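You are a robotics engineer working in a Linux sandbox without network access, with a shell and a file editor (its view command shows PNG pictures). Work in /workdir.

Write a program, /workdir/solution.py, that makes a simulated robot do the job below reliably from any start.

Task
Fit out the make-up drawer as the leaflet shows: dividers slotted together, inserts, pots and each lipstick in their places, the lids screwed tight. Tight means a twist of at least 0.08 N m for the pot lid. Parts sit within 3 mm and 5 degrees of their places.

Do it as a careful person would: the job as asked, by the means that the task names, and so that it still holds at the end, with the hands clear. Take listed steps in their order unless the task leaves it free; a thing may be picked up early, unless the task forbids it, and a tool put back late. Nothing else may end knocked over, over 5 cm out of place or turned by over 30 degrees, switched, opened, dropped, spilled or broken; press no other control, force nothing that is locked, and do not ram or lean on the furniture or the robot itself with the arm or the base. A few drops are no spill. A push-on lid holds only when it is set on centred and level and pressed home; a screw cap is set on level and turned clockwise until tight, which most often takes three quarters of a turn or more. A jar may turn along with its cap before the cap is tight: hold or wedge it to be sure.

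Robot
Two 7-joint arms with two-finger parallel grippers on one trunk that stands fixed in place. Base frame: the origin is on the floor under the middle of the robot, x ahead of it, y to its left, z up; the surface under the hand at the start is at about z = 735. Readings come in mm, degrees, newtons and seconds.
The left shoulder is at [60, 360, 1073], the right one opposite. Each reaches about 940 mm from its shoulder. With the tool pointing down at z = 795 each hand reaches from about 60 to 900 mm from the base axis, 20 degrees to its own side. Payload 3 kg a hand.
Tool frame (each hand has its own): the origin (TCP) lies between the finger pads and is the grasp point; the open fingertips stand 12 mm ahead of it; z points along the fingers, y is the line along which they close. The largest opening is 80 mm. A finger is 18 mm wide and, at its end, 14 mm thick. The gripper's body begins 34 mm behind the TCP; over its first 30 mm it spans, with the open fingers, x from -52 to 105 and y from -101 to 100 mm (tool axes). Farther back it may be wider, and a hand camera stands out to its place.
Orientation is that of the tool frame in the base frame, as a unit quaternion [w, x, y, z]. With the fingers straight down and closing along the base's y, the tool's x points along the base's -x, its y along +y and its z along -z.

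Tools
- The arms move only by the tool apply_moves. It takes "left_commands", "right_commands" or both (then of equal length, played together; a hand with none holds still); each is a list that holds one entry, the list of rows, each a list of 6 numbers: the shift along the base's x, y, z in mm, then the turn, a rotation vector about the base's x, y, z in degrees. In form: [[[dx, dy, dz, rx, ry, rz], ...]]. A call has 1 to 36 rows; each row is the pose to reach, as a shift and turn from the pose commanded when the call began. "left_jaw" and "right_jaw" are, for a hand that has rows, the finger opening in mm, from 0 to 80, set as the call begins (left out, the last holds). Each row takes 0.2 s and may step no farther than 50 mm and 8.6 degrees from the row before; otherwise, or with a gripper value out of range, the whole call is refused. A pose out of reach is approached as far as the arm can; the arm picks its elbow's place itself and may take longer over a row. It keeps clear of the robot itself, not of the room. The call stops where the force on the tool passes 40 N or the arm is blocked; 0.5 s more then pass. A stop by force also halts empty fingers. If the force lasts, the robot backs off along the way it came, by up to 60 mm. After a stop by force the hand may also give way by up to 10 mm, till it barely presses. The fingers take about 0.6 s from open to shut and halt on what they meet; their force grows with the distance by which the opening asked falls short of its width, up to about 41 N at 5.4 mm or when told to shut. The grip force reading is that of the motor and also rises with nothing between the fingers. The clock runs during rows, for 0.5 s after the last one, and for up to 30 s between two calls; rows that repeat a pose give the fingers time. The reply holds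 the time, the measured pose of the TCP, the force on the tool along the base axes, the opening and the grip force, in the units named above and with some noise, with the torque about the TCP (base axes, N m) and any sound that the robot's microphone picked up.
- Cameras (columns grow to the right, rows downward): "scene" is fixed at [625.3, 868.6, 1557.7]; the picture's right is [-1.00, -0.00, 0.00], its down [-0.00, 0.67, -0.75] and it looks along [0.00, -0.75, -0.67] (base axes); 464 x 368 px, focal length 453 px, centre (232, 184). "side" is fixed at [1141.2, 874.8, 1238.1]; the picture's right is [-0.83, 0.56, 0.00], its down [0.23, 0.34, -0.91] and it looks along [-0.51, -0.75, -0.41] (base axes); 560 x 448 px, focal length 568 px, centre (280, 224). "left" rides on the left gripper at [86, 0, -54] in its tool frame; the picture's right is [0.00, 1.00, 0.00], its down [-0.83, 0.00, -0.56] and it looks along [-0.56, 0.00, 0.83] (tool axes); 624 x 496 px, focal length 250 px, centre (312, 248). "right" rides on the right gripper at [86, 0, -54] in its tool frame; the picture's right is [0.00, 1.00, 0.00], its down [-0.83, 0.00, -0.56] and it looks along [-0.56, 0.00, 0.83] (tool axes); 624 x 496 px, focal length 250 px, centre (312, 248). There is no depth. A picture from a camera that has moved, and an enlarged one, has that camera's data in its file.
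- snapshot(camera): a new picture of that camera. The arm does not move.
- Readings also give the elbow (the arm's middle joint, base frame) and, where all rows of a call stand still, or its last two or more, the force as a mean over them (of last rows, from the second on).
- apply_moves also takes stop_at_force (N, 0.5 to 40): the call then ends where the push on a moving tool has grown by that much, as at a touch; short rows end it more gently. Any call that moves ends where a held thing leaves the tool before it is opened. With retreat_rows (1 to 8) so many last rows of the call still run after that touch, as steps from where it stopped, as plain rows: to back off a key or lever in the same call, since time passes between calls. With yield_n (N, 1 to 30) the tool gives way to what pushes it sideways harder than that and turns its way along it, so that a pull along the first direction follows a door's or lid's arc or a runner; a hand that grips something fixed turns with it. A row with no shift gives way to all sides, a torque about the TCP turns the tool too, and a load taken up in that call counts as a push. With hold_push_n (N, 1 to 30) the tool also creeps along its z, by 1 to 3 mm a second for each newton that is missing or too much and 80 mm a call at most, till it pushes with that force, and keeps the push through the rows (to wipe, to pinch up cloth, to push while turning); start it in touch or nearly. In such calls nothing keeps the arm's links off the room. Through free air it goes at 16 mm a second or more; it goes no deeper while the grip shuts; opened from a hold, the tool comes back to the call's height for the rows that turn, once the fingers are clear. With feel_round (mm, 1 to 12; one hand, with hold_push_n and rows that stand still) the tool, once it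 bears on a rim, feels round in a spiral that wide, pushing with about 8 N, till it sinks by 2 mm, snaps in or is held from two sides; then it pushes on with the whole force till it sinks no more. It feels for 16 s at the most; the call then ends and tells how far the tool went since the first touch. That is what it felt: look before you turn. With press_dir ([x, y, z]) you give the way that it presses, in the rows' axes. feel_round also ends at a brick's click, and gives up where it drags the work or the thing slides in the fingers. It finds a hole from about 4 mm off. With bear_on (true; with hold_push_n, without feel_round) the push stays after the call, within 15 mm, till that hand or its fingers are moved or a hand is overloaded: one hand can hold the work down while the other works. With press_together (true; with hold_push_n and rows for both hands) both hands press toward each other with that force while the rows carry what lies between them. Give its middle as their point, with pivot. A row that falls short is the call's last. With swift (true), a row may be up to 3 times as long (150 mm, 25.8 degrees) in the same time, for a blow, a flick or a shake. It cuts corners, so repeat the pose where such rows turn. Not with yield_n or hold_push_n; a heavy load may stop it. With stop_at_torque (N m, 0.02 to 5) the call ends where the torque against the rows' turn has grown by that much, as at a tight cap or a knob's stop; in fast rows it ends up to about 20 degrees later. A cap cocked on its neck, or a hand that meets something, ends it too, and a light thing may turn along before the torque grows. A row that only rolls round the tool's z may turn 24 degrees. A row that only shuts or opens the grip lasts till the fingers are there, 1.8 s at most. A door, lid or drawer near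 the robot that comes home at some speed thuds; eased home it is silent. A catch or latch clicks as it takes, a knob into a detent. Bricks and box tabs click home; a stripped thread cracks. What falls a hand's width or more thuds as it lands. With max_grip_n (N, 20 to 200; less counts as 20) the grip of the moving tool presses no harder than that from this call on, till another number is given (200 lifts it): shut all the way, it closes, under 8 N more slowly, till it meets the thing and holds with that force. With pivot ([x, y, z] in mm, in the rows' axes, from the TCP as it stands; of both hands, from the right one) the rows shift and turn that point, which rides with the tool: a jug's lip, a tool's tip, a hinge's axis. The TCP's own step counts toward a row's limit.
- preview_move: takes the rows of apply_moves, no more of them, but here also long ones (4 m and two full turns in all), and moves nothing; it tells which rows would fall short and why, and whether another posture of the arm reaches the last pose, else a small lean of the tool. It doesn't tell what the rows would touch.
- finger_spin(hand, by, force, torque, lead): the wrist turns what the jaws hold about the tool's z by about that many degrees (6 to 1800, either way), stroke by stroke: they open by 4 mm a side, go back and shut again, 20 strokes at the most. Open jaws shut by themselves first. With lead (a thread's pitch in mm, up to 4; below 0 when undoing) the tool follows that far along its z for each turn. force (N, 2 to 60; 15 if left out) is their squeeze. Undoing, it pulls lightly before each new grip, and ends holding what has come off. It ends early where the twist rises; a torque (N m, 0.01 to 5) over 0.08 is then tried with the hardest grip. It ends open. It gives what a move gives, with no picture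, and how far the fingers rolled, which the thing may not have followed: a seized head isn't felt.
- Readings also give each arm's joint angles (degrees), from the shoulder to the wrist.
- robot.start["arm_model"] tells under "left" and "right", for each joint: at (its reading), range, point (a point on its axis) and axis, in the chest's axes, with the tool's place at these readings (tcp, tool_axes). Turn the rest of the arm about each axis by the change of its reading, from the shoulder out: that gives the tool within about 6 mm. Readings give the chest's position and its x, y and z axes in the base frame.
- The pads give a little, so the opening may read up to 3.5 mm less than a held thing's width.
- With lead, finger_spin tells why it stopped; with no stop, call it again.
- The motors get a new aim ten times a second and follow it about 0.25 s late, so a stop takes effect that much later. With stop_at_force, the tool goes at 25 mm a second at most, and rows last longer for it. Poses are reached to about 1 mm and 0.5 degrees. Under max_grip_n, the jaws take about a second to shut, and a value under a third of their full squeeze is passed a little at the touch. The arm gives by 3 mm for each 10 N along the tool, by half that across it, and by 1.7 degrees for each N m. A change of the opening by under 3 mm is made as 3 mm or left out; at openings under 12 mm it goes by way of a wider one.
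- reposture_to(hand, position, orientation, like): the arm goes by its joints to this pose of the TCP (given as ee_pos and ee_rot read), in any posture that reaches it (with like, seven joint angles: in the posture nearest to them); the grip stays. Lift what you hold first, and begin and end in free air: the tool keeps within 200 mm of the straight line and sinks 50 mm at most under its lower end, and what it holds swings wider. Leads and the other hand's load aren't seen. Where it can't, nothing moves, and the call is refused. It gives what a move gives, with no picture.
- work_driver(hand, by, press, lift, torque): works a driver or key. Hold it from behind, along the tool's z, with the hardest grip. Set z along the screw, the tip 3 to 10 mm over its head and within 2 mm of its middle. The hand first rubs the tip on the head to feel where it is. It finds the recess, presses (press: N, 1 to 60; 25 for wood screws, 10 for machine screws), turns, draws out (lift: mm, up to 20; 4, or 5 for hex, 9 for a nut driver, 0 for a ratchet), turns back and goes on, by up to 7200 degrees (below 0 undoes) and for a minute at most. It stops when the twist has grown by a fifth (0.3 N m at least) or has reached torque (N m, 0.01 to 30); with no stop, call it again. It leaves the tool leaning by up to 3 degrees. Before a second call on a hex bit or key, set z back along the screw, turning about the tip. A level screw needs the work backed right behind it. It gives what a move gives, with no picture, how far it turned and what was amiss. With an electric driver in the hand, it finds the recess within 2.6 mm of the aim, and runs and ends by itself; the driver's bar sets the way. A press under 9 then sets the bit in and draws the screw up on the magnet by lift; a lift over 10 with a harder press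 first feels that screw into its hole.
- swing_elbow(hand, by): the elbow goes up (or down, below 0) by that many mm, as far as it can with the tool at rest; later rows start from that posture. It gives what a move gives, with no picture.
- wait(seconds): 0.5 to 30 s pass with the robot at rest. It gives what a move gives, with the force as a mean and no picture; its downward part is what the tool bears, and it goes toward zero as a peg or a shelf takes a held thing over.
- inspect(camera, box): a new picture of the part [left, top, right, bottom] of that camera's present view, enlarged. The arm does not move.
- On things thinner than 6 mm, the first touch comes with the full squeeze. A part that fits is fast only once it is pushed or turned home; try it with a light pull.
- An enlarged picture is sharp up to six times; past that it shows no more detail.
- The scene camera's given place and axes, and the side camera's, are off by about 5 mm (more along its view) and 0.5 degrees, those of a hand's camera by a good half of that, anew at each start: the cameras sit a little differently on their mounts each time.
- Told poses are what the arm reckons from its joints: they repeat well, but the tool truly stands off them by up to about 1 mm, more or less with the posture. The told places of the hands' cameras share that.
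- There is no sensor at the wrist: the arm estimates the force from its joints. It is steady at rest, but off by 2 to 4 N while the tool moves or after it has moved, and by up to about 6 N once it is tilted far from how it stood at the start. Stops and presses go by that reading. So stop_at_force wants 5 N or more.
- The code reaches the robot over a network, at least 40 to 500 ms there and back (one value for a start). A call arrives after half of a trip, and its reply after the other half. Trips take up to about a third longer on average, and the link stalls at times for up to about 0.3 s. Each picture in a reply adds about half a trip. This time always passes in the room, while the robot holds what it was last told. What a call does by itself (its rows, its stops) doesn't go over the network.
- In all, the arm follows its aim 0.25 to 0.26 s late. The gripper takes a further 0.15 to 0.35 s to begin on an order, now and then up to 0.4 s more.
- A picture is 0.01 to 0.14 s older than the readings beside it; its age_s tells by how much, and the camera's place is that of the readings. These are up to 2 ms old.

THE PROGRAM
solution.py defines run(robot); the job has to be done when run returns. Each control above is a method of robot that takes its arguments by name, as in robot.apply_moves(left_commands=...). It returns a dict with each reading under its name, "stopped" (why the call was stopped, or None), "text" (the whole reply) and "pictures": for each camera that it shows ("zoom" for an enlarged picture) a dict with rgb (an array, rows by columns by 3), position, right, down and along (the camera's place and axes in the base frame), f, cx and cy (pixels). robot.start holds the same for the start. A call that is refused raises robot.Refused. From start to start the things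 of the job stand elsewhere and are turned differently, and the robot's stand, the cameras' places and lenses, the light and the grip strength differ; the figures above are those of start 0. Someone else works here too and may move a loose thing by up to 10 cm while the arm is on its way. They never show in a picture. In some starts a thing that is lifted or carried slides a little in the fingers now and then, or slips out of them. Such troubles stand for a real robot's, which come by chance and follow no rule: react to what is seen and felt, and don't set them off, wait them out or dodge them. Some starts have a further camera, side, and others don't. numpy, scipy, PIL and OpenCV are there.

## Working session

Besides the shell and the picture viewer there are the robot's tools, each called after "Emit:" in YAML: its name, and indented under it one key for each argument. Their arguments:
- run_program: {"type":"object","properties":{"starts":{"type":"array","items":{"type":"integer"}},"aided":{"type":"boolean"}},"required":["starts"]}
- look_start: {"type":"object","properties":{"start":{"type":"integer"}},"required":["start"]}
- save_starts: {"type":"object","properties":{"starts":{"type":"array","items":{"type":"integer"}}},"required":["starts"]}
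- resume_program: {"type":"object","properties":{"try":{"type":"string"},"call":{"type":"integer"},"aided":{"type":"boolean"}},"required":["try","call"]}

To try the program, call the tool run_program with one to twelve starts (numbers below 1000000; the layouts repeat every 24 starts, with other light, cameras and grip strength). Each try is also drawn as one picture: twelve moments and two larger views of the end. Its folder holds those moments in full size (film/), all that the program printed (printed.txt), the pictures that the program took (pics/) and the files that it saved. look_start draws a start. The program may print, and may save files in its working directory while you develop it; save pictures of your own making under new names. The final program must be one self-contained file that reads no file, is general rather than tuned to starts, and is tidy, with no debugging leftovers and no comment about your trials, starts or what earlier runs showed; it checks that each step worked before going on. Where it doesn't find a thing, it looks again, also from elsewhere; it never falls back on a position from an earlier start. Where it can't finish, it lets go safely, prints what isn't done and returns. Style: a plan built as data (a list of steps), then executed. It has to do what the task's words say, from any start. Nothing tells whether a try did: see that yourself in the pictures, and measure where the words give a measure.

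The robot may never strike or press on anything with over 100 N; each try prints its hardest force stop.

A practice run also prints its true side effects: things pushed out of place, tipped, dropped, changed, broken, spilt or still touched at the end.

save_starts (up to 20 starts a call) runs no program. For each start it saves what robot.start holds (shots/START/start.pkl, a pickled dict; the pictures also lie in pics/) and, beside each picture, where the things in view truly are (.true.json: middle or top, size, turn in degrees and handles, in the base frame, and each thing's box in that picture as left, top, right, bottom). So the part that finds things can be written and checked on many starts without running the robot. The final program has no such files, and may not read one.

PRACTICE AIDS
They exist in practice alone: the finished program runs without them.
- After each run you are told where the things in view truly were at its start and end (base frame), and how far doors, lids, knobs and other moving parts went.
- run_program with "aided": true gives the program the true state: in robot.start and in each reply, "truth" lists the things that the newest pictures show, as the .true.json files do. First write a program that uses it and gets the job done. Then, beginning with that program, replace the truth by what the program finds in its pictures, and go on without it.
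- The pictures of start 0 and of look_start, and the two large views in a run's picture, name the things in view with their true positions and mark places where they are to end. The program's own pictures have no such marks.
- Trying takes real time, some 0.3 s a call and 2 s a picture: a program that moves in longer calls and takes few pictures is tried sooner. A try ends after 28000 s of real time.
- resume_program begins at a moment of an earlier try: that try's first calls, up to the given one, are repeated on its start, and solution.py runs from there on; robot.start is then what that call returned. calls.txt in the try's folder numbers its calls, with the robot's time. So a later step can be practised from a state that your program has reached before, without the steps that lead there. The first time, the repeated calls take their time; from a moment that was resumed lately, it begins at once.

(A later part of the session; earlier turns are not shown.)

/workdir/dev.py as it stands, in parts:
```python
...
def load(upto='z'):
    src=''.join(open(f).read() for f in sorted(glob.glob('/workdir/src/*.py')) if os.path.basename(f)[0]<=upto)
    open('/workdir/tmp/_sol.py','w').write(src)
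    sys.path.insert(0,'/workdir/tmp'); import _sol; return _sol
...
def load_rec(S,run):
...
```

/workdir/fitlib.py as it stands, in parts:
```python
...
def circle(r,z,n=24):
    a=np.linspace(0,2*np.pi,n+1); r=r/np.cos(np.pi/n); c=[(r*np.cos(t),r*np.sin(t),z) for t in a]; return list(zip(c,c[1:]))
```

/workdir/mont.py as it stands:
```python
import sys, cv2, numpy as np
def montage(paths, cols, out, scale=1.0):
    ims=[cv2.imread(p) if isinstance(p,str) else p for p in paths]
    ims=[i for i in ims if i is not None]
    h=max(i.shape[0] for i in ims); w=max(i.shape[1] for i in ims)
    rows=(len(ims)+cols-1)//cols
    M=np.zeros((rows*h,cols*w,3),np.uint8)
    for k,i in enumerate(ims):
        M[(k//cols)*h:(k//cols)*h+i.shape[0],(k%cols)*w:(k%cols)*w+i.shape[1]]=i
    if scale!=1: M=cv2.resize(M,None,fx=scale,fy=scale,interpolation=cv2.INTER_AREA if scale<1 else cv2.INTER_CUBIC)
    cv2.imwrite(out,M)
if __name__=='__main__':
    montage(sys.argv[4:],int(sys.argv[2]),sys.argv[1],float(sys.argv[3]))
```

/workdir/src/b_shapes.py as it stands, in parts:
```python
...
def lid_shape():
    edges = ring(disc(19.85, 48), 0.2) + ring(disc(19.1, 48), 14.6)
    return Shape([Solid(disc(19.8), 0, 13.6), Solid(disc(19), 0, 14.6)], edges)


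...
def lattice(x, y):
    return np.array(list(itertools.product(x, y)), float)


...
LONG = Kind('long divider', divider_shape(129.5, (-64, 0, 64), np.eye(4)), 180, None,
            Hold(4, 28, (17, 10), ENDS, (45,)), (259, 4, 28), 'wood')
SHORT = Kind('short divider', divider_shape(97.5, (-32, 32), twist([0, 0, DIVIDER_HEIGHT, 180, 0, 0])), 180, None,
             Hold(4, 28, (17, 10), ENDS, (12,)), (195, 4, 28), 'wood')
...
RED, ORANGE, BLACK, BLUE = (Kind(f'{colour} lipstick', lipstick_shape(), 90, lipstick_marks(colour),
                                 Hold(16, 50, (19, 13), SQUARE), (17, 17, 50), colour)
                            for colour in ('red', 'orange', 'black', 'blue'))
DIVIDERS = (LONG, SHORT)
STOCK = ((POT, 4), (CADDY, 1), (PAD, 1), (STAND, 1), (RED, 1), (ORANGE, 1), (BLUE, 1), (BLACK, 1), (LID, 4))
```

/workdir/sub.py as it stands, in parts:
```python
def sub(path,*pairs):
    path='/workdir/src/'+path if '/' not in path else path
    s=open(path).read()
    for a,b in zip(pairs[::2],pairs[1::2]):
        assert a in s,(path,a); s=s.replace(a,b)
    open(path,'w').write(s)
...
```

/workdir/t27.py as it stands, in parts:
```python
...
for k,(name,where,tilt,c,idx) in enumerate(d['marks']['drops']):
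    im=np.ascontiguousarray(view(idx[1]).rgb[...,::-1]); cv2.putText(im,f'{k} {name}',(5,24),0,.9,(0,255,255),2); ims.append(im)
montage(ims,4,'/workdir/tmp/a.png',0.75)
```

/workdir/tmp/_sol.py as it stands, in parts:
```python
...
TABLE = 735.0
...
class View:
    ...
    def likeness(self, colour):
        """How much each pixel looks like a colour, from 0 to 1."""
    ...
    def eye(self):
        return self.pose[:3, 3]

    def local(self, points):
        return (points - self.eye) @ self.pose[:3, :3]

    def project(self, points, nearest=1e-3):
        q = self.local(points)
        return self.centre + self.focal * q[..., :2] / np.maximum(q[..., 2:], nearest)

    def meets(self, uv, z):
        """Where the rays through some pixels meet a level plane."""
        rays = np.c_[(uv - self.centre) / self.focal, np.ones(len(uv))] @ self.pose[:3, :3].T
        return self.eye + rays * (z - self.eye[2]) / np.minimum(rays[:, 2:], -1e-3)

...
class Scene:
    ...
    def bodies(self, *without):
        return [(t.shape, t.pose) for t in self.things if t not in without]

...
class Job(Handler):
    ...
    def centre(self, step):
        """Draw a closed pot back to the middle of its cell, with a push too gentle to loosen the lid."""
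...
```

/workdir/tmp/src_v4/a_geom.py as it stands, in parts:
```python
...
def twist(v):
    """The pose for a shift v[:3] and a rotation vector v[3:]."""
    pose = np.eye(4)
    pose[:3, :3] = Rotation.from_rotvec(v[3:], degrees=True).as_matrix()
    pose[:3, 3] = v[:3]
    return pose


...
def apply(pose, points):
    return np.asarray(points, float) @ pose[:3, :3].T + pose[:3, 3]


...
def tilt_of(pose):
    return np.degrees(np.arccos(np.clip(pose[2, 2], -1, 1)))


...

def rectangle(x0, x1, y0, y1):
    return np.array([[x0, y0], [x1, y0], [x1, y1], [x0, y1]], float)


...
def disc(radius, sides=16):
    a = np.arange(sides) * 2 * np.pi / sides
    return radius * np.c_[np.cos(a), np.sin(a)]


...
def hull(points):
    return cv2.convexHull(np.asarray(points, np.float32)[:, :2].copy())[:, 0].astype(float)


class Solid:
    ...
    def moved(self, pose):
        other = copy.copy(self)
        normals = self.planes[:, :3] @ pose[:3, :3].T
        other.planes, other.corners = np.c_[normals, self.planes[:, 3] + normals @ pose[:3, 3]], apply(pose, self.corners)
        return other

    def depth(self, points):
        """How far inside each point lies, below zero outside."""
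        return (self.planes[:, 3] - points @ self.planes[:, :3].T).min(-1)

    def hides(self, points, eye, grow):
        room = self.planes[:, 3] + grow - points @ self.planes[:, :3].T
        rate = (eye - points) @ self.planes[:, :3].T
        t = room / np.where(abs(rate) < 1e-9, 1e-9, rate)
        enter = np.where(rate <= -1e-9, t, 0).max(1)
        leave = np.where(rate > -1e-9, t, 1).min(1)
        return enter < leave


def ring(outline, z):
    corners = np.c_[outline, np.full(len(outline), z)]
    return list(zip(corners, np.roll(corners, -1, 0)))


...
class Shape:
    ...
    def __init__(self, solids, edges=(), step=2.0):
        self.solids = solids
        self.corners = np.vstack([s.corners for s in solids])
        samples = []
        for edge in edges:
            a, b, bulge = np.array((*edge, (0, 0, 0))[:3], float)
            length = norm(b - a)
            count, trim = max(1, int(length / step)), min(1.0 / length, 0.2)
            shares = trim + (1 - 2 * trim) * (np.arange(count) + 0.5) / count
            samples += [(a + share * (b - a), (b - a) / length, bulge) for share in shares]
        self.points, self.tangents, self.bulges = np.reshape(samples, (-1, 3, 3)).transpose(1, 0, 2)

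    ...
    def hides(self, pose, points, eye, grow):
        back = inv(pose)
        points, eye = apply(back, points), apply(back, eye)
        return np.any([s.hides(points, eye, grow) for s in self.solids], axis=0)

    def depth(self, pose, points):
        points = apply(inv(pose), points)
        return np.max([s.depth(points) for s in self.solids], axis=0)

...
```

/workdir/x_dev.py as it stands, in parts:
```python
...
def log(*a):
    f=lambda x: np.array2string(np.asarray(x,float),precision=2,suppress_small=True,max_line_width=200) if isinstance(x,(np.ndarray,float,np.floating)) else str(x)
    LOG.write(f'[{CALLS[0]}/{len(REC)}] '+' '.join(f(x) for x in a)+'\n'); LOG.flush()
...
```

View /workdir/tmp/a.png

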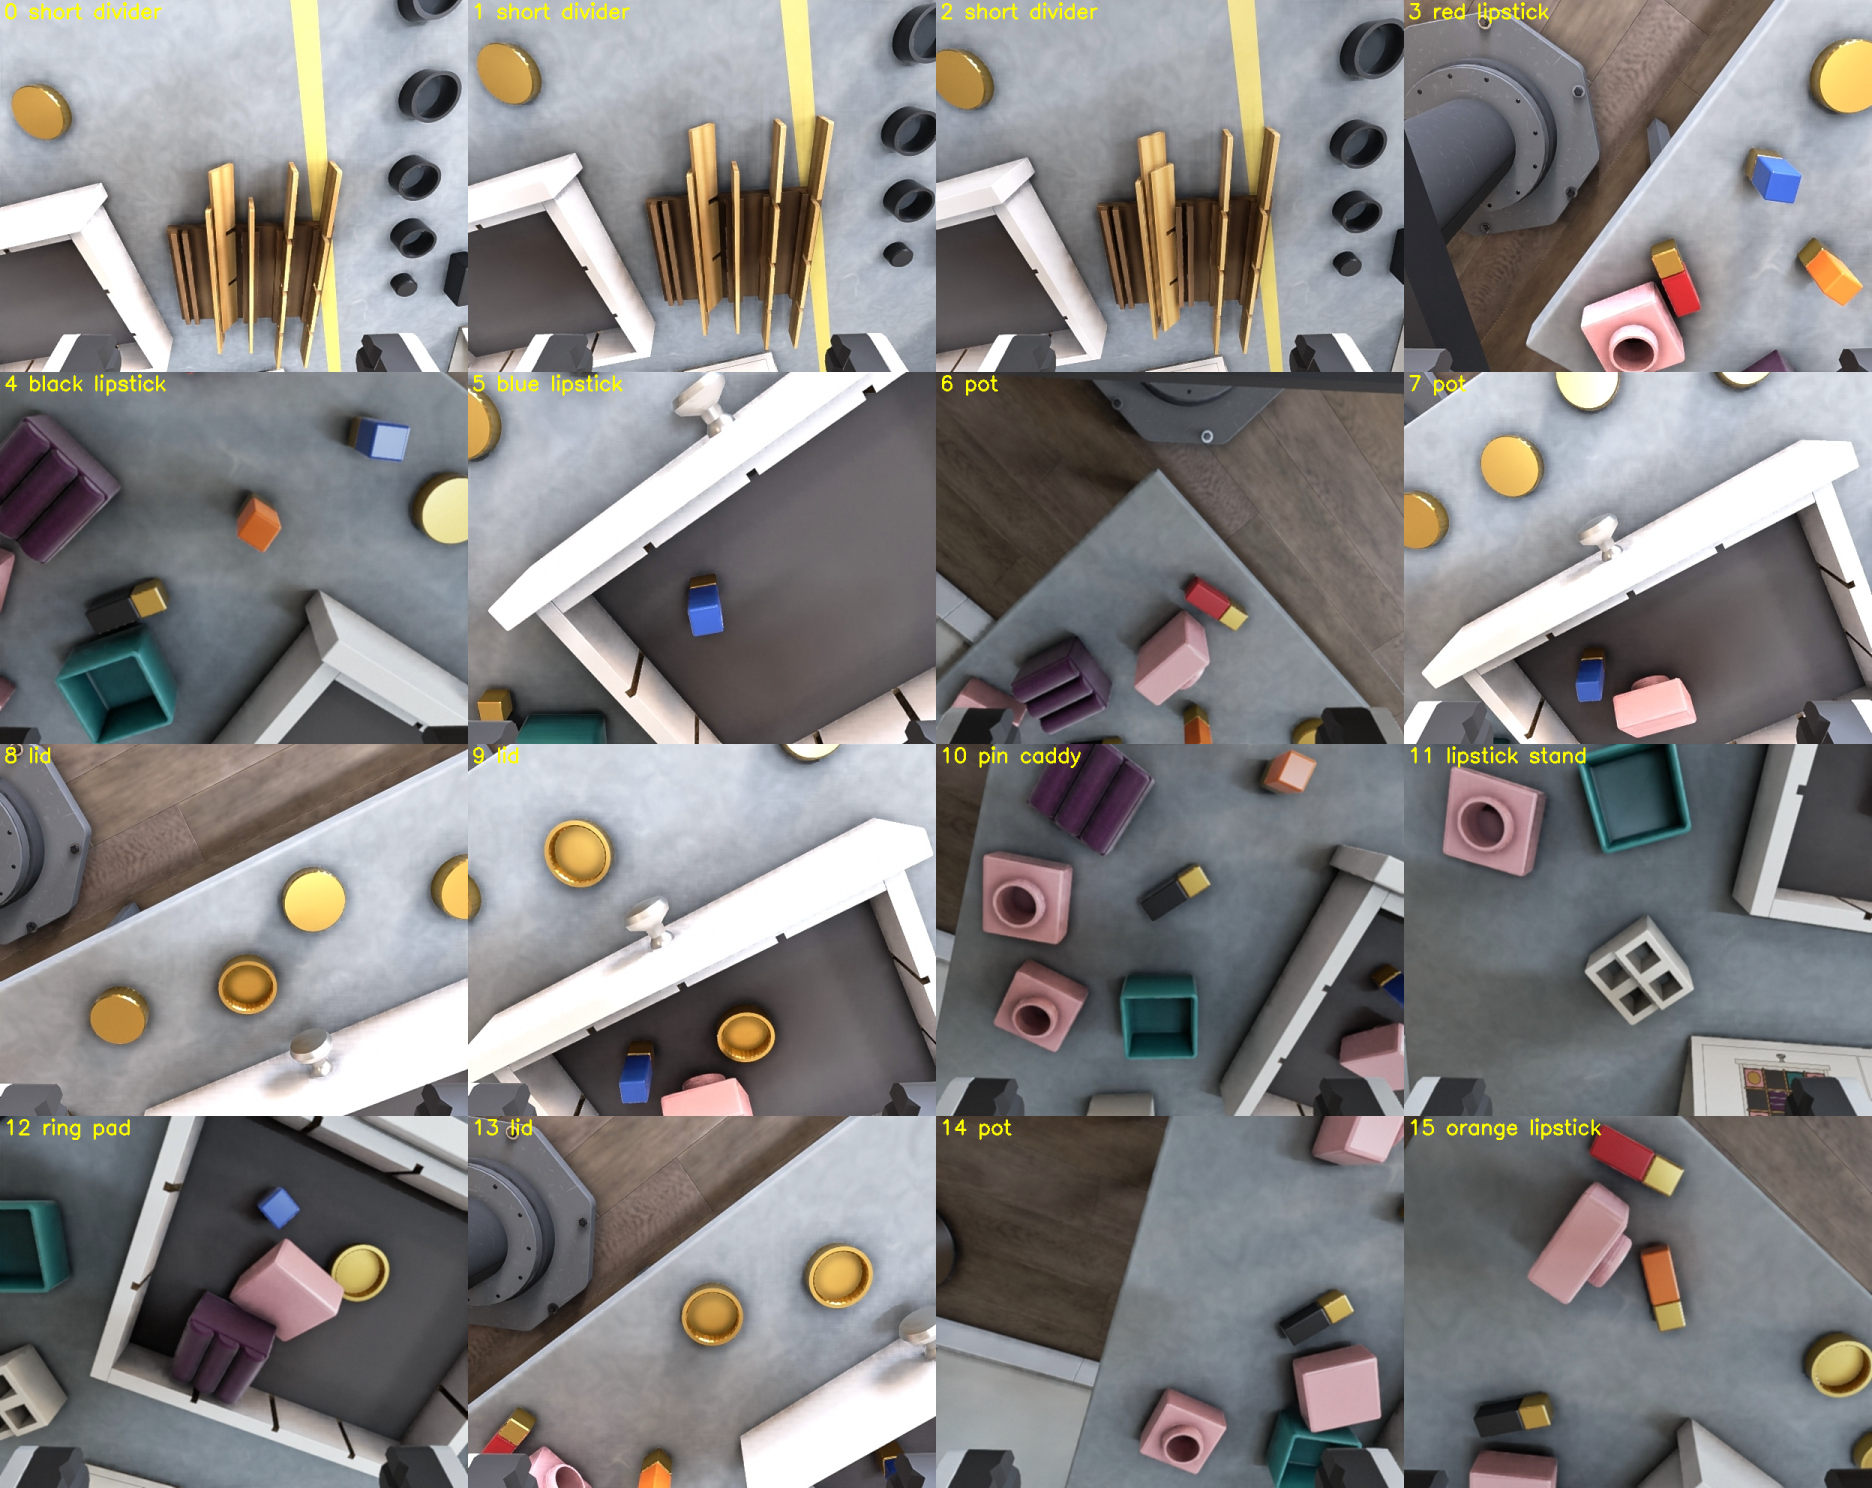

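```bash
cd /workdir; grep -nE '^\[3(4[4-9]|5[0-9]|6[0-9])/' runs/039_start32/log.txt | cut -c1-170; sed -n '350,358p' runs/039_start32/calls.txt; ls runs/039_start32/film; cat > tmp/q.py <<'EOF'
import sys; sys.path.insert(0,'/workdir')
from dev import *; S=load()
d,view,scene=load_rec(S,'039_start32')
for i in range(66,73):
    r=d['rec'][i]; print(i,r['call'],r['side'],r['tool'][:3,3],r['tool'][:3,2])
sc=scene(68); print(sc.leaflet.corners)
EOF
python3 tmp/q.py
```

```text
92:[344/66] way lipstick stand right cost 0. at [-0.   0.  30.3] pitch 0 stretch [539] 71 None None
93:[346/67] relook lipstick stand [ 0.77 -0.32  0.   -0.   -0.    0.53] 0.99 349
94:[347/68]   watch pot 0.91 232
95:[349/69] relook lipstick stand [ 0.19  0.1  -0.   -0.   -0.    0.03] 1. 348
96:[350/69] grip lipstick stand [ 1.05 -0.03  0.4   0.07 -0.09 -0.13]
97:[355/69]    stopped: stopped in row 16 (right hand): the arm was blocked; the commanded pose is now the measured one
98:[355/69] trouble the right arm was stopped on its way
99:[361/71] load  [-1.45  0.98 -0.07 -0.13 -0.16  0.04] 0.97 [-1.42  0.99 -0.1  -0.12 -0.17  0.03] 0.97 670 56.8
100:[365/73] load  [-1.43  0.97 -0.02 -0.17 -0.16 -0.  ] 0.93 [-1.41  0.97 -0.04 -0.16 -0.16 -0.01] 0.93 670 56.8
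101:[365/73] miss [0.68 0.16 0.51]
102:[366/73] down 0.38 [1.   0.23 0.38 0.06 0.05 0.23] [-1.6  1.5 -0.2]
350 497.6 s apply_moves
351 499.7 s apply_moves
352 501.6 s apply_moves
353 501.8 s preview_move
354 503.4 s apply_moves
355 507.4 s apply_moves
356 509.1 s apply_moves
357 512.8 s apply_moves
358 516.0 s apply_moves
00_0s.png
01_21s.png
02_60s.png
03_87s.png
04_128s.png
05_165s.png
06_230s.png
07_285s.png
08_398s.png
09_491s.png
10_644s.png
11_691s.png
66 346 right [ 662.27 -222.99  842.84] [ 0.01 -0.01 -1.  ]
67 347 right [ 662.15 -222.89  842.94] [ 0.01 -0.01 -1.  ]
68 349 right [ 662.04 -221.49  795.14] [ 0.  0. -1.]
69 360 right [ 662.2  -212.43  838.28] [ 0. -0. -1.]
70 361 right [ 662.3  -212.43  838.28] [ 0. -0. -1.]
71 364 right [ 663.96 -213.16  768.57] [-0.  0. -1.]
72 365 right [ 663.86 -213.16  768.46] [-0.  0. -1.]
[[1022.44   99.57  735.  ]
 [ 743.31 -216.93  735.  ]
 [ 859.56 -319.45  735.  ]
 [1138.69   -2.95  735.  ]
 [1022.44   99.57 1000.  ]
 [ 743.31 -216.93 1000.  ]
 [ 859.56 -319.45 1000.  ]
 [1138.69   -2.95 1000.  ]]
```

```bash
cd /workdir; cat > solution.py <<'EOF'
import cv2
def run(robot):
    r=robot.wait(seconds=0.5); print({k:v for k,v in r.items() if k.startswith('right')})
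    robot.snapshot(camera='scene'); robot.snapshot(camera='right')
EOF
```

```text
(no output)
```

Emit:
resume_program:
  try: "039_start32"
  call: 355

```text
start 32: the program ran to its end; ended at 510 s after 3 calls; force stops 0; side effects: lipstick stand is still touched; picture: runs/040_start32/film.png
truly, at the start (base frame, mm): make-up drawer middle [671.0, 61.0, 769.0], turned -135.0 degrees; long divider middle [944.0, 258.0, 759.0], turned -57.0 degrees; long divider middle [914.0, 239.0, 759.0], turned -57.0 degrees; short divider middle [885.0, 220.0, 759.0], turned -57.0 degrees; short divider middle [855.0, 200.0, 759.0], turned -57.0 degrees; short divider middle [826.0, 181.0, 759.0], turned -57.0 degrees; lipstick stand middle [663.0, -223.0, 755.0], turned 69.0 degrees; ring pad middle [397.0, -117.0, 755.0], turned -58.0 degrees; pin caddy middle [529.0, -111.0, 754.0], turned -171.0 degrees; red lipstick middle [330.0, 38.0, 760.0], turned -164.0 degrees; orange lipstick middle [436.0, -3.0, 760.0], turned -135.0 degrees; black lipstick middle [493.0, -19.0, 760.0], turned 68.0 degrees; blue lipstick middle [405.0, 66.0, 760.0], turned -18.0 degrees; square pot middle [307.0, -38.0, 753.0], turned -166.0 degrees; square pot middle [522.0, -229.0, 753.0], turned 37.0 degrees; square pot middle [441.0, -193.0, 753.0], turned -124.0 degrees
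truly, at the end (base frame, mm): make-up drawer middle [671.0, 61.0, 769.0], turned -135.0 degrees; long divider middle [943.0, 257.0, 759.0], turned -57.0 degrees; long divider middle [914.0, 238.0, 759.0], turned -57.0 degrees; short divider middle [864.0, 215.0, 756.0], turned -57.0 degrees; short divider middle [854.0, 199.0, 759.0], turned -57.0 degrees; short divider middle [845.0, 233.0, 757.0], turned -57.0 degrees; lipstick stand middle [675.0, -222.0, 967.0], turned 77.0 degrees; ring pad middle [397.0, -117.0, 755.0], turned -58.0 degrees; pin caddy middle [522.0, -35.0, 763.0], turned -129.0 degrees; red lipstick middle [357.0, 37.0, 743.0], turned -74.0 degrees; orange lipstick middle [436.0, -3.0, 760.0], turned -135.0 degrees; black lipstick middle [479.0, -92.0, 743.0], turned -177.0 degrees; blue lipstick middle [606.0, 32.0, 766.0], turned 24.0 degrees; square pot middle [292.0, -29.0, 753.0], turned -164.0 degrees; square pot middle [522.0, -229.0, 753.0], turned 37.0 degrees; square pot middle [441.0, -193.0, 753.0], turned -124.0 degrees
{'right_ee_pos': [682.6, -228.8, 972.6], 'right_ee_rot': [0.051, 0.638, -0.586, -0.497], 'right_wrist_force': [-4.6, 0.0, -1.2], 'right_mean force': [-4.53, -0.01, -1.18], 'right_moment': [0.07, -0.18, -0.41], 'right_gripper_width': 56.8, 'right_grip_force': 34.1, 'right_joint angles': [-16.8, 63.1, 35.8, 49.9, 12.4, 115.7, -79.5], 'right_elbow': [373.1, -404.0, 1156.0]}
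```

```bash
cd /workdir; ls runs/040_start32/pics | head; python3 mont.py tmp/a.png 2 1.5 runs/040_start32/pics/*scene.png runs/040_start32/pics/*right.png
```

```text
404_scene.json
404_scene.png
405_right.json
405_right.png
```

View /workdir/tmp/a.png

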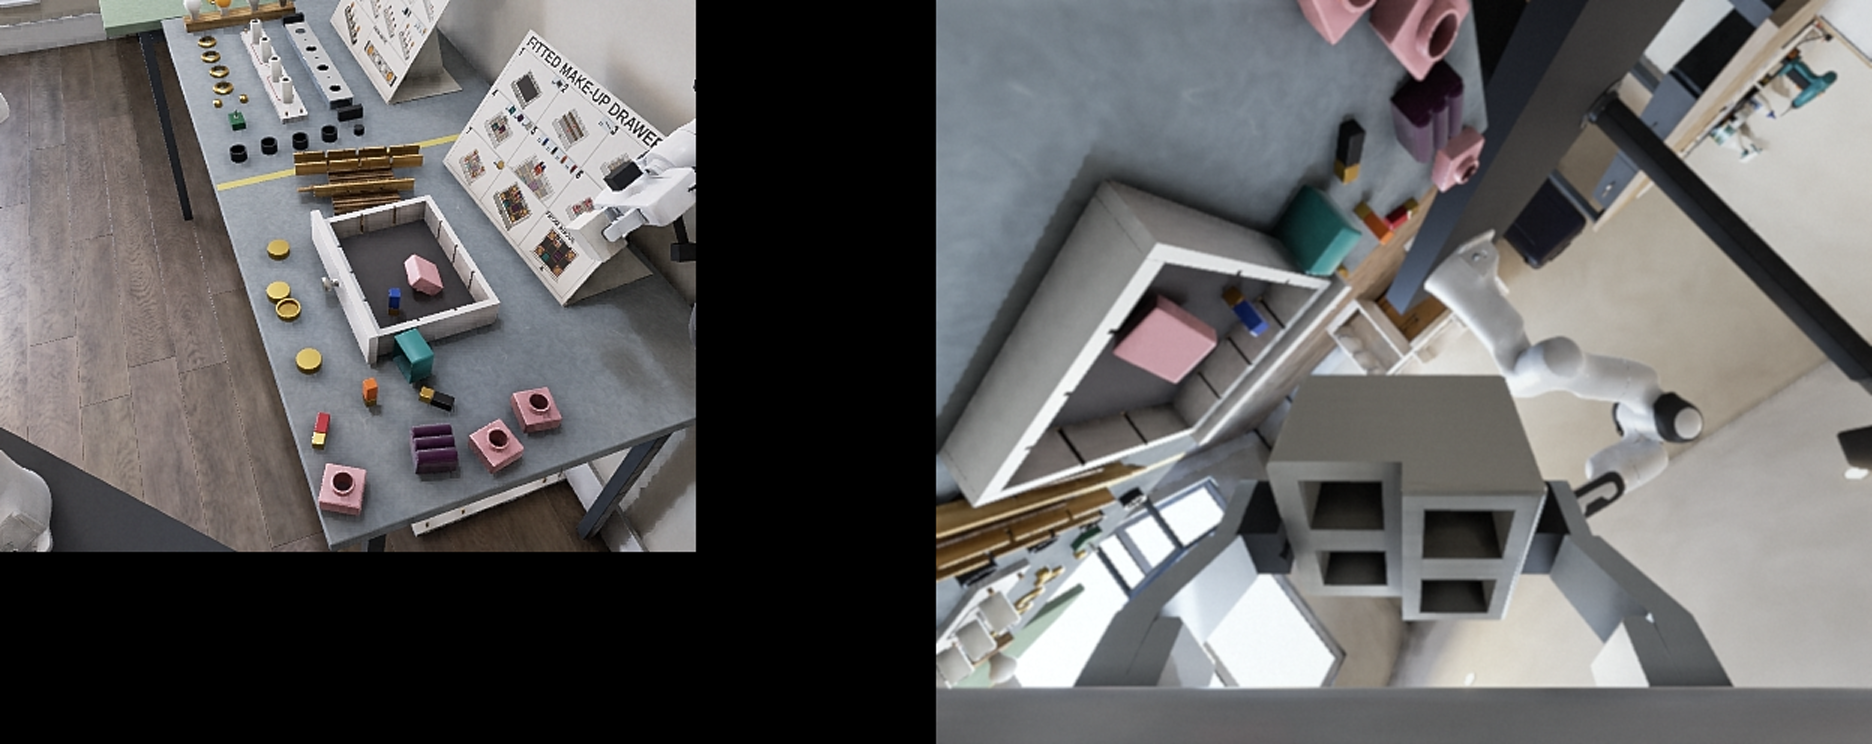

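```bash
cd /workdir; python3 - <<'EOF'
from sub import *
sub('a_geom.py',"""    def hides(self, points, eye, grow):
        room =""","""    def front(self, points, eye, grow=0.0):
        \"\"\"The share of the way from each point to the eye at which it last leaves the solid, zero if it misses it.\"\"\"
        room =""","""        return enter < leave
""","""        return leave * (enter < leave)
""","np.any([s.hides(points, eye, grow) for s in self.solids], axis=0)","np.any([s.front(points, eye, grow) > 0 for s in self.solids], axis=0)",
"""        self.corners = np.vstack([s.corners for s in solids])
""","""        self.corners = np.vstack([s.corners for s in solids])
        self.size, self.middle = np.ptp(self.corners, axis=0), (self.corners.min(0) + self.corners.max(0)) / 2
""")
sub('b_shapes.py',"edges = ring(disc(19.85, 48), 0.2) + ring(disc(19.1, 48), 14.6)","edges = ring(disc(19.85, 48), 0.2) + ring(disc(16.9, 48), 0.2) + ring(disc(19.1, 48), 14.6)")
sub('a_geom.py',"""def rectangle(""","""# The turns that bring each side of a box to the top.
FACES = [twist([0, 0, 0, *turn]) for turn in ((0, 0, 0), (180, 0, 0), (90, 0, 0), (-90, 0, 0), (0, 90, 0), (0, -90, 0))]


def rectangle(""")
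open('src/d_locate.py','w').write('''

# ---------------------------------------------------------------- finding a thing however it lies

class Trace:
    """What a view tells of a body that is not among the known ones: the odds that each pixel shows one of its colours."""

    def __init__(self, view, colours, bodies):
        size = np.array(view.rgb.shape[1::-1]) // 4
        table = view.meets(lattice(range(size[1]), range(size[0]))[:, ::-1] * 4 + 1.5, TABLE)
        solids = [solid.moved(pose) for shape, pose in view.blockers + bodies for solid in shape.solids]
        fronts = np.array([np.zeros(len(table))] + [solid.front(table, view.eye) for solid in solids])
        labels = fronts.argmax(0).reshape(size[::-1])
        self.view, self.points = view, table + fronts.max(0)[:, None] * (view.eye - table)
        self.depth = view.local(self.points)[:, 2]
        window = int(15 * view.focal / np.median(self.depth)) * 2 + 1
        self.odds = []
        for colour in colours:
            like = cv2.resize(view.likeness(colour), tuple(size), interpolation=cv2.INTER_AREA)
            on_table = cv2.medianBlur((255 * like * (labels == 0)).astype(np.uint8), min(window, 99)) / 255
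            usual = np.where(labels, np.array(ndimage.median(like, labels, range(len(fronts))))[labels], on_table).clip(0.1, 0.8)
            self.odds.append(like * np.log(0.8 / usual) + (1 - like) * np.log(0.2 / (1 - usual)))
        self.odds = np.array(self.odds, np.float32)

    def rate(self, points, tints):
        """The mean odds for each of many sets of points, whose colours are given by number."""
        q = (points - self.view.eye.astype(np.float32)) @ self.view.pose[:3, :3].astype(np.float32)
        u, v = ((q[..., k] * self.view.focal / np.maximum(q[..., 2], 1) + self.view.centre[k] + 0.5) / 4 for k in (0, 1))
        _, rows, columns = self.odds.shape
        inside = (u > 0) & (u < columns) & (v > 0) & (v < rows)
        index = inside * (v.astype(int) * columns + u.astype(int))
        return (self.odds.reshape(len(self.odds), -1)[tints, index] * (inside & (q[..., 2] < self.depth[index] + 3))).mean(-1)


class Relief:
    """The heights of the table and the known bodies around a centre."""

    def __init__(self, centre, half, bodies):
        self.origin, self.heights = centre[:2] - half, np.full((int(2 * half),) * 2, TABLE, np.float32)
        solids = [apply(pose, solid.corners) for shape, pose in bodies for solid in shape.solids]
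        for corners in sorted(solids, key=lambda corners: corners[:, 2].max()):
            cv2.fillConvexPoly(self.heights, np.rint(hull(corners) - self.origin).astype(np.int32), corners[:, 2].max())

    def gap(self, points):
        """How far each set of points can sink before it lies on something."""
        columns, rows = (np.clip(points[..., k] - self.origin[k], 0, len(self.heights) - 1).astype(int) for k in (0, 1))
        return (points[..., 2] - self.heights[rows, columns]).min(-1)


def guesses(kind, views, bodies, centre, half):
    """For each side that it may lie on, the pose in which a thing best covers the patches of its colour around a centre."""
    shape, random = kind.shape, np.random.default_rng(0)
    counts = np.maximum(2, np.rint(shape.size / (shape.size.prod() / 130) ** (1 / 3))).astype(int)
    body = np.array(list(itertools.product(*[np.linspace(0.7 - s / 2, s / 2 - 0.7, n) for s, n in zip(shape.size, counts)])))
    body = body[shape.depth(np.eye(4), body + shape.middle) > -0.5].astype(np.float32)
    tints = ((kind in LIPSTICK_KINDS) & (body[:, 2] < -7)).astype(int)
    traces = [Trace(view, (kind.colour, 'gold')[:tints.max() + 1], bodies) for view in views]
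    relief = Relief(centre, half + shape.size.max(), bodies)
    seeds = np.vstack([trace.points[trace.odds[0].ravel() > 0.5] for trace in traces])
    seeds = seeds[norm(seeds[:, :2] - centre[:2], axis=1) < half + shape.size.max() / 2]
    areas, levers = shape.size.prod() / shape.size, np.sqrt((body ** 2).sum(1).mean() - (body ** 2).mean(0))

    def spread(turns, middles):
        return (body @ turns.transpose(0, 2, 1) + middles[:, None]).astype(np.float32)

    def rate(turns, middles):
        points, total = spread(turns, middles), 0
        for trace in traces:
            sight = np.einsum('nij,ni->nj', turns, middles - trace.view.eye)
            total += trace.rate(points, tints) * (abs(sight) @ areas) / norm(sight, axis=1)
        return total / areas.max() / len(traces) - 0.01 * np.minimum(abs(relief.gap(points)), 10)

    found = []
    for face in FACES if len(seeds) else []:
        count = 3000
        lean = random.normal(0, 20, (count, 3)) * [1, 1, 0] * (random.random((count, 1)) < 0.5)
        turns = (Rotation.from_rotvec(lean, degrees=True) * Rotation.from_rotvec(random.random((count, 1)) * [0, 0, 2 * np.pi]))
        turns = turns.as_matrix() @ face[:3, :3]
        middles = random.choice(seeds, count) - np.einsum('nij,nj->ni', turns, random.choice(body, count))
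        middles[:, 2] -= relief.gap(spread(turns, middles))
        for step in np.geomspace(5, 0.5, 18):
            best = np.argsort(-rate(turns, middles))[:40].repeat(12)
            moves = random.normal(0, step, (len(best), 6)) * (random.random((len(best), 6)) < 0.6)
            moves[::12] = 0
            middles = middles[best] + np.einsum('nij,nj->ni', turns[best], moves[:, :3])
            turns = turns[best] @ Rotation.from_rotvec(0.7 * moves[:, 3:] / levers).as_matrix()
        pose = np.eye(4)
        pose[:3, :3], pose[:3, 3] = turns[0], middles[0] - turns[0] @ shape.middle
        found.append((rate(turns[:1], middles[:1])[0], pose))
    return found
''')
sub('b_shapes.py',"DIVIDERS = (LONG, SHORT)","DIVIDERS, LIPSTICK_KINDS = (LONG, SHORT), (RED, ORANGE, BLACK, BLUE)")
EOF
cat > t28.py <<'EOF'
from dev import *; S=load(); import time
from mont import montage
d,view,scene=load_rec(S,sys.argv[1]); K={k.name:k for k in vars(S).values() if isinstance(k,S.Kind)}
ims=[]; only=list(map(int,sys.argv[2:]))
def wire(im,v,shape,pose,col):
    for uv in v.project(S.apply(pose,shape.points[~shape.hides(pose,S.apply(pose,shape.points),v.eye,-0.3)])): cv2.circle(im,tuple((uv*16).round().astype(int)),14,col,-1,cv2.LINE_AA,4)
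for k,(name,where,tilt,c,idx) in enumerate(d['marks']['drops']):
    if only and k not in only: continue
    V=[view(i) for i in idx]; sc=scene(idx[0]); t0=time.time()
    G=S.guesses(K[name],V,sc.bodies(),c,130)
    print(k,name,[round(float(g[0]),2) for g in G],[round(S.tilt_of(g[1])) for g in G],round(time.time()-t0,1))
    im=np.ascontiguousarray(V[1].rgb[...,::-1]); wire(im,V[1],K[name].shape,max(G,key=lambda g:g[0])[1],(0,255,0))
    cv2.putText(im,f'{k} {name}',(5,24),0,.9,(0,255,255),2); ims.append(im)
montage(ims,4,'/workdir/tmp/a.png',0.75)
EOF
python3 t28.py 039_start32
```

```text
0 short divider [0.0, 0.0, 0.0, 0.0, 0.0, 0.0] [0, 180, 90, 90, 107, 143] 2.6
1 short divider [0.08, 0.13, 0.12, 0.13, 0.0, 0.0] [17, 129, 130, 52, 90, 90] 2.5
2 short divider [0.27, 0.27, 0.27, 0.28, 0.0, 0.0] [67, 109, 114, 113, 90, 90] 2.5
3 red lipstick [1.65, 1.63, 1.66, 1.66, 1.65, 1.66] [91, 90, 90, 90, 90, 90] 1.1
4 black lipstick [1.31, 1.33, 1.33, 1.33, 1.33, 1.32] [84, 94, 95, 84, 95, 96] 1.1
5 blue lipstick [0.57, 0.38, 0.56, 0.56, 0.56, 0.57] [14, 178, 15, 15, 15, 15] 1.1
6 pot [1.68, 1.68, 1.89, 1.89, 1.89, 1.89] [37, 142, 88, 87, 88, 87] 1.2
7 pot [1.55, 1.63, 1.47, 1.54, 1.63, 1.46] [18, 141, 89, 156, 140, 88] 1.1
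8 lid [2.05, 2.05, 2.04, 2.03, 2.05, 2.04] [6, 175, 174, 7, 174, 175] 1.0
9 lid [1.84, 1.84, 1.84, 1.84, 1.85, 1.85] [10, 175, 10, 169, 171, 10] 1.0
10 pin caddy [2.31, 2.31, 2.08, 2.29, 2.32, 2.31] [5, 175, 138, 176, 175, 5] 1.3
11 lipstick stand [0.04, 0.0, 0.0, 0.0, 0.0, 0.0] [10, 180, 90, 90, 90, 90] 1.2
12 ring pad [1.73, 1.76, 1.74, 1.74, 1.59, 1.65] [20, 162, 117, 115, 116, 64] 1.2
13 lid [2.07, 2.08, 1.95, 2.07, 2.08, 2.04] [3, 177, 45, 4, 177, 8] 0.9
14 pot [2.0, 1.97, 1.8, 1.77, 1.8, 1.77] [8, 171, 92, 110, 136, 108] 1.0
15 orange lipstick [0.97, 0.99, 0.98, 0.98, 0.98, 0.99] [97, 99, 98, 95, 94, 94] 0.9
```

View /workdir/tmp/a.png

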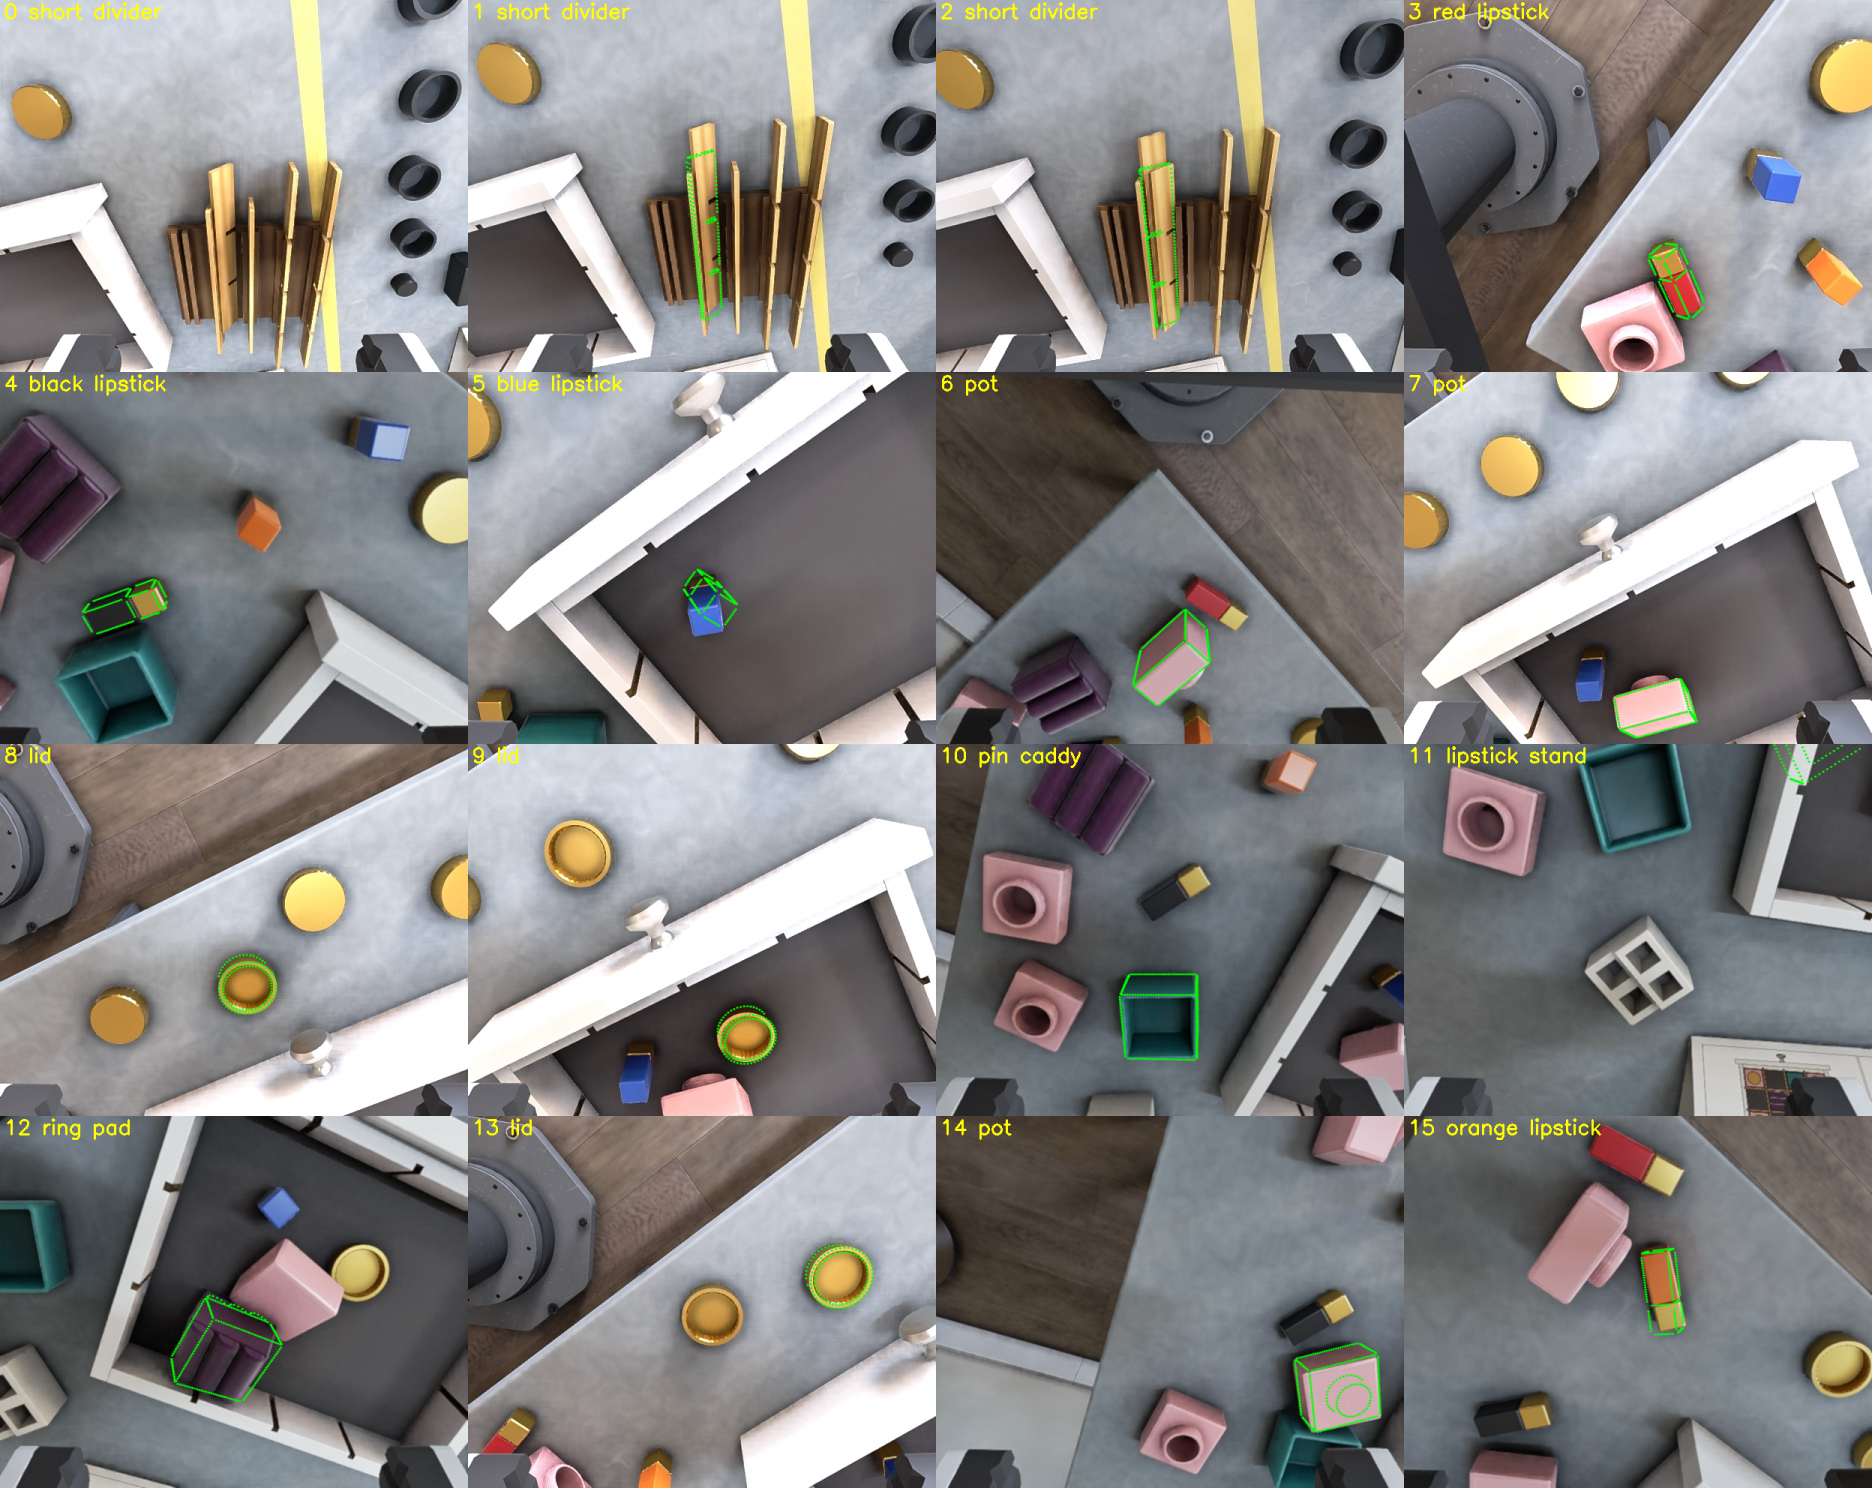

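```bash
cd /workdir; cat > t29.py <<'EOF'
from dev import *; S=load(); import time
from mont import montage
d,view,scene=load_rec(S,sys.argv[1]); K={k.name:k for k in vars(S).values() if isinstance(k,S.Kind)}
ims=[]
for k in map(int,sys.argv[2:]):
    name,where,tilt,c,idx=d['marks']['drops'][k]; sc=scene(idx[0])
    for i in idx:
        v=view(i); t=S.Trace(v,(K[name].colour,),sc.bodies()); print(k,v.white)
        ims.append(np.ascontiguousarray(v.rgb[...,::-1]))
        o=cv2.resize(t.odds[0],v.rgb.shape[1::-1],interpolation=cv2.INTER_NEAREST)
        ims.append(np.dstack([np.clip(-o*120,0,255),np.clip(o*120,0,255),v.likeness(K[name].colour)*255]).astype(np.uint8))
montage(ims,6,'/workdir/tmp/a.png',0.5)
EOF
python3 t29.py 039_start32 0 5 11 15
```

```text
0 [254. 254. 254.]
0 [254. 254. 254.]
0 [254. 254. 254.]
5 [254. 254. 254.]
5 [254. 254. 254.]
5 [254. 254. 254.]
11 [207. 210. 211.]
11 [207. 210. 211.]
11 [207. 210. 211.]
15 [207. 210. 211.]
15 [207. 210. 211.]
15 [207. 210. 211.]
```

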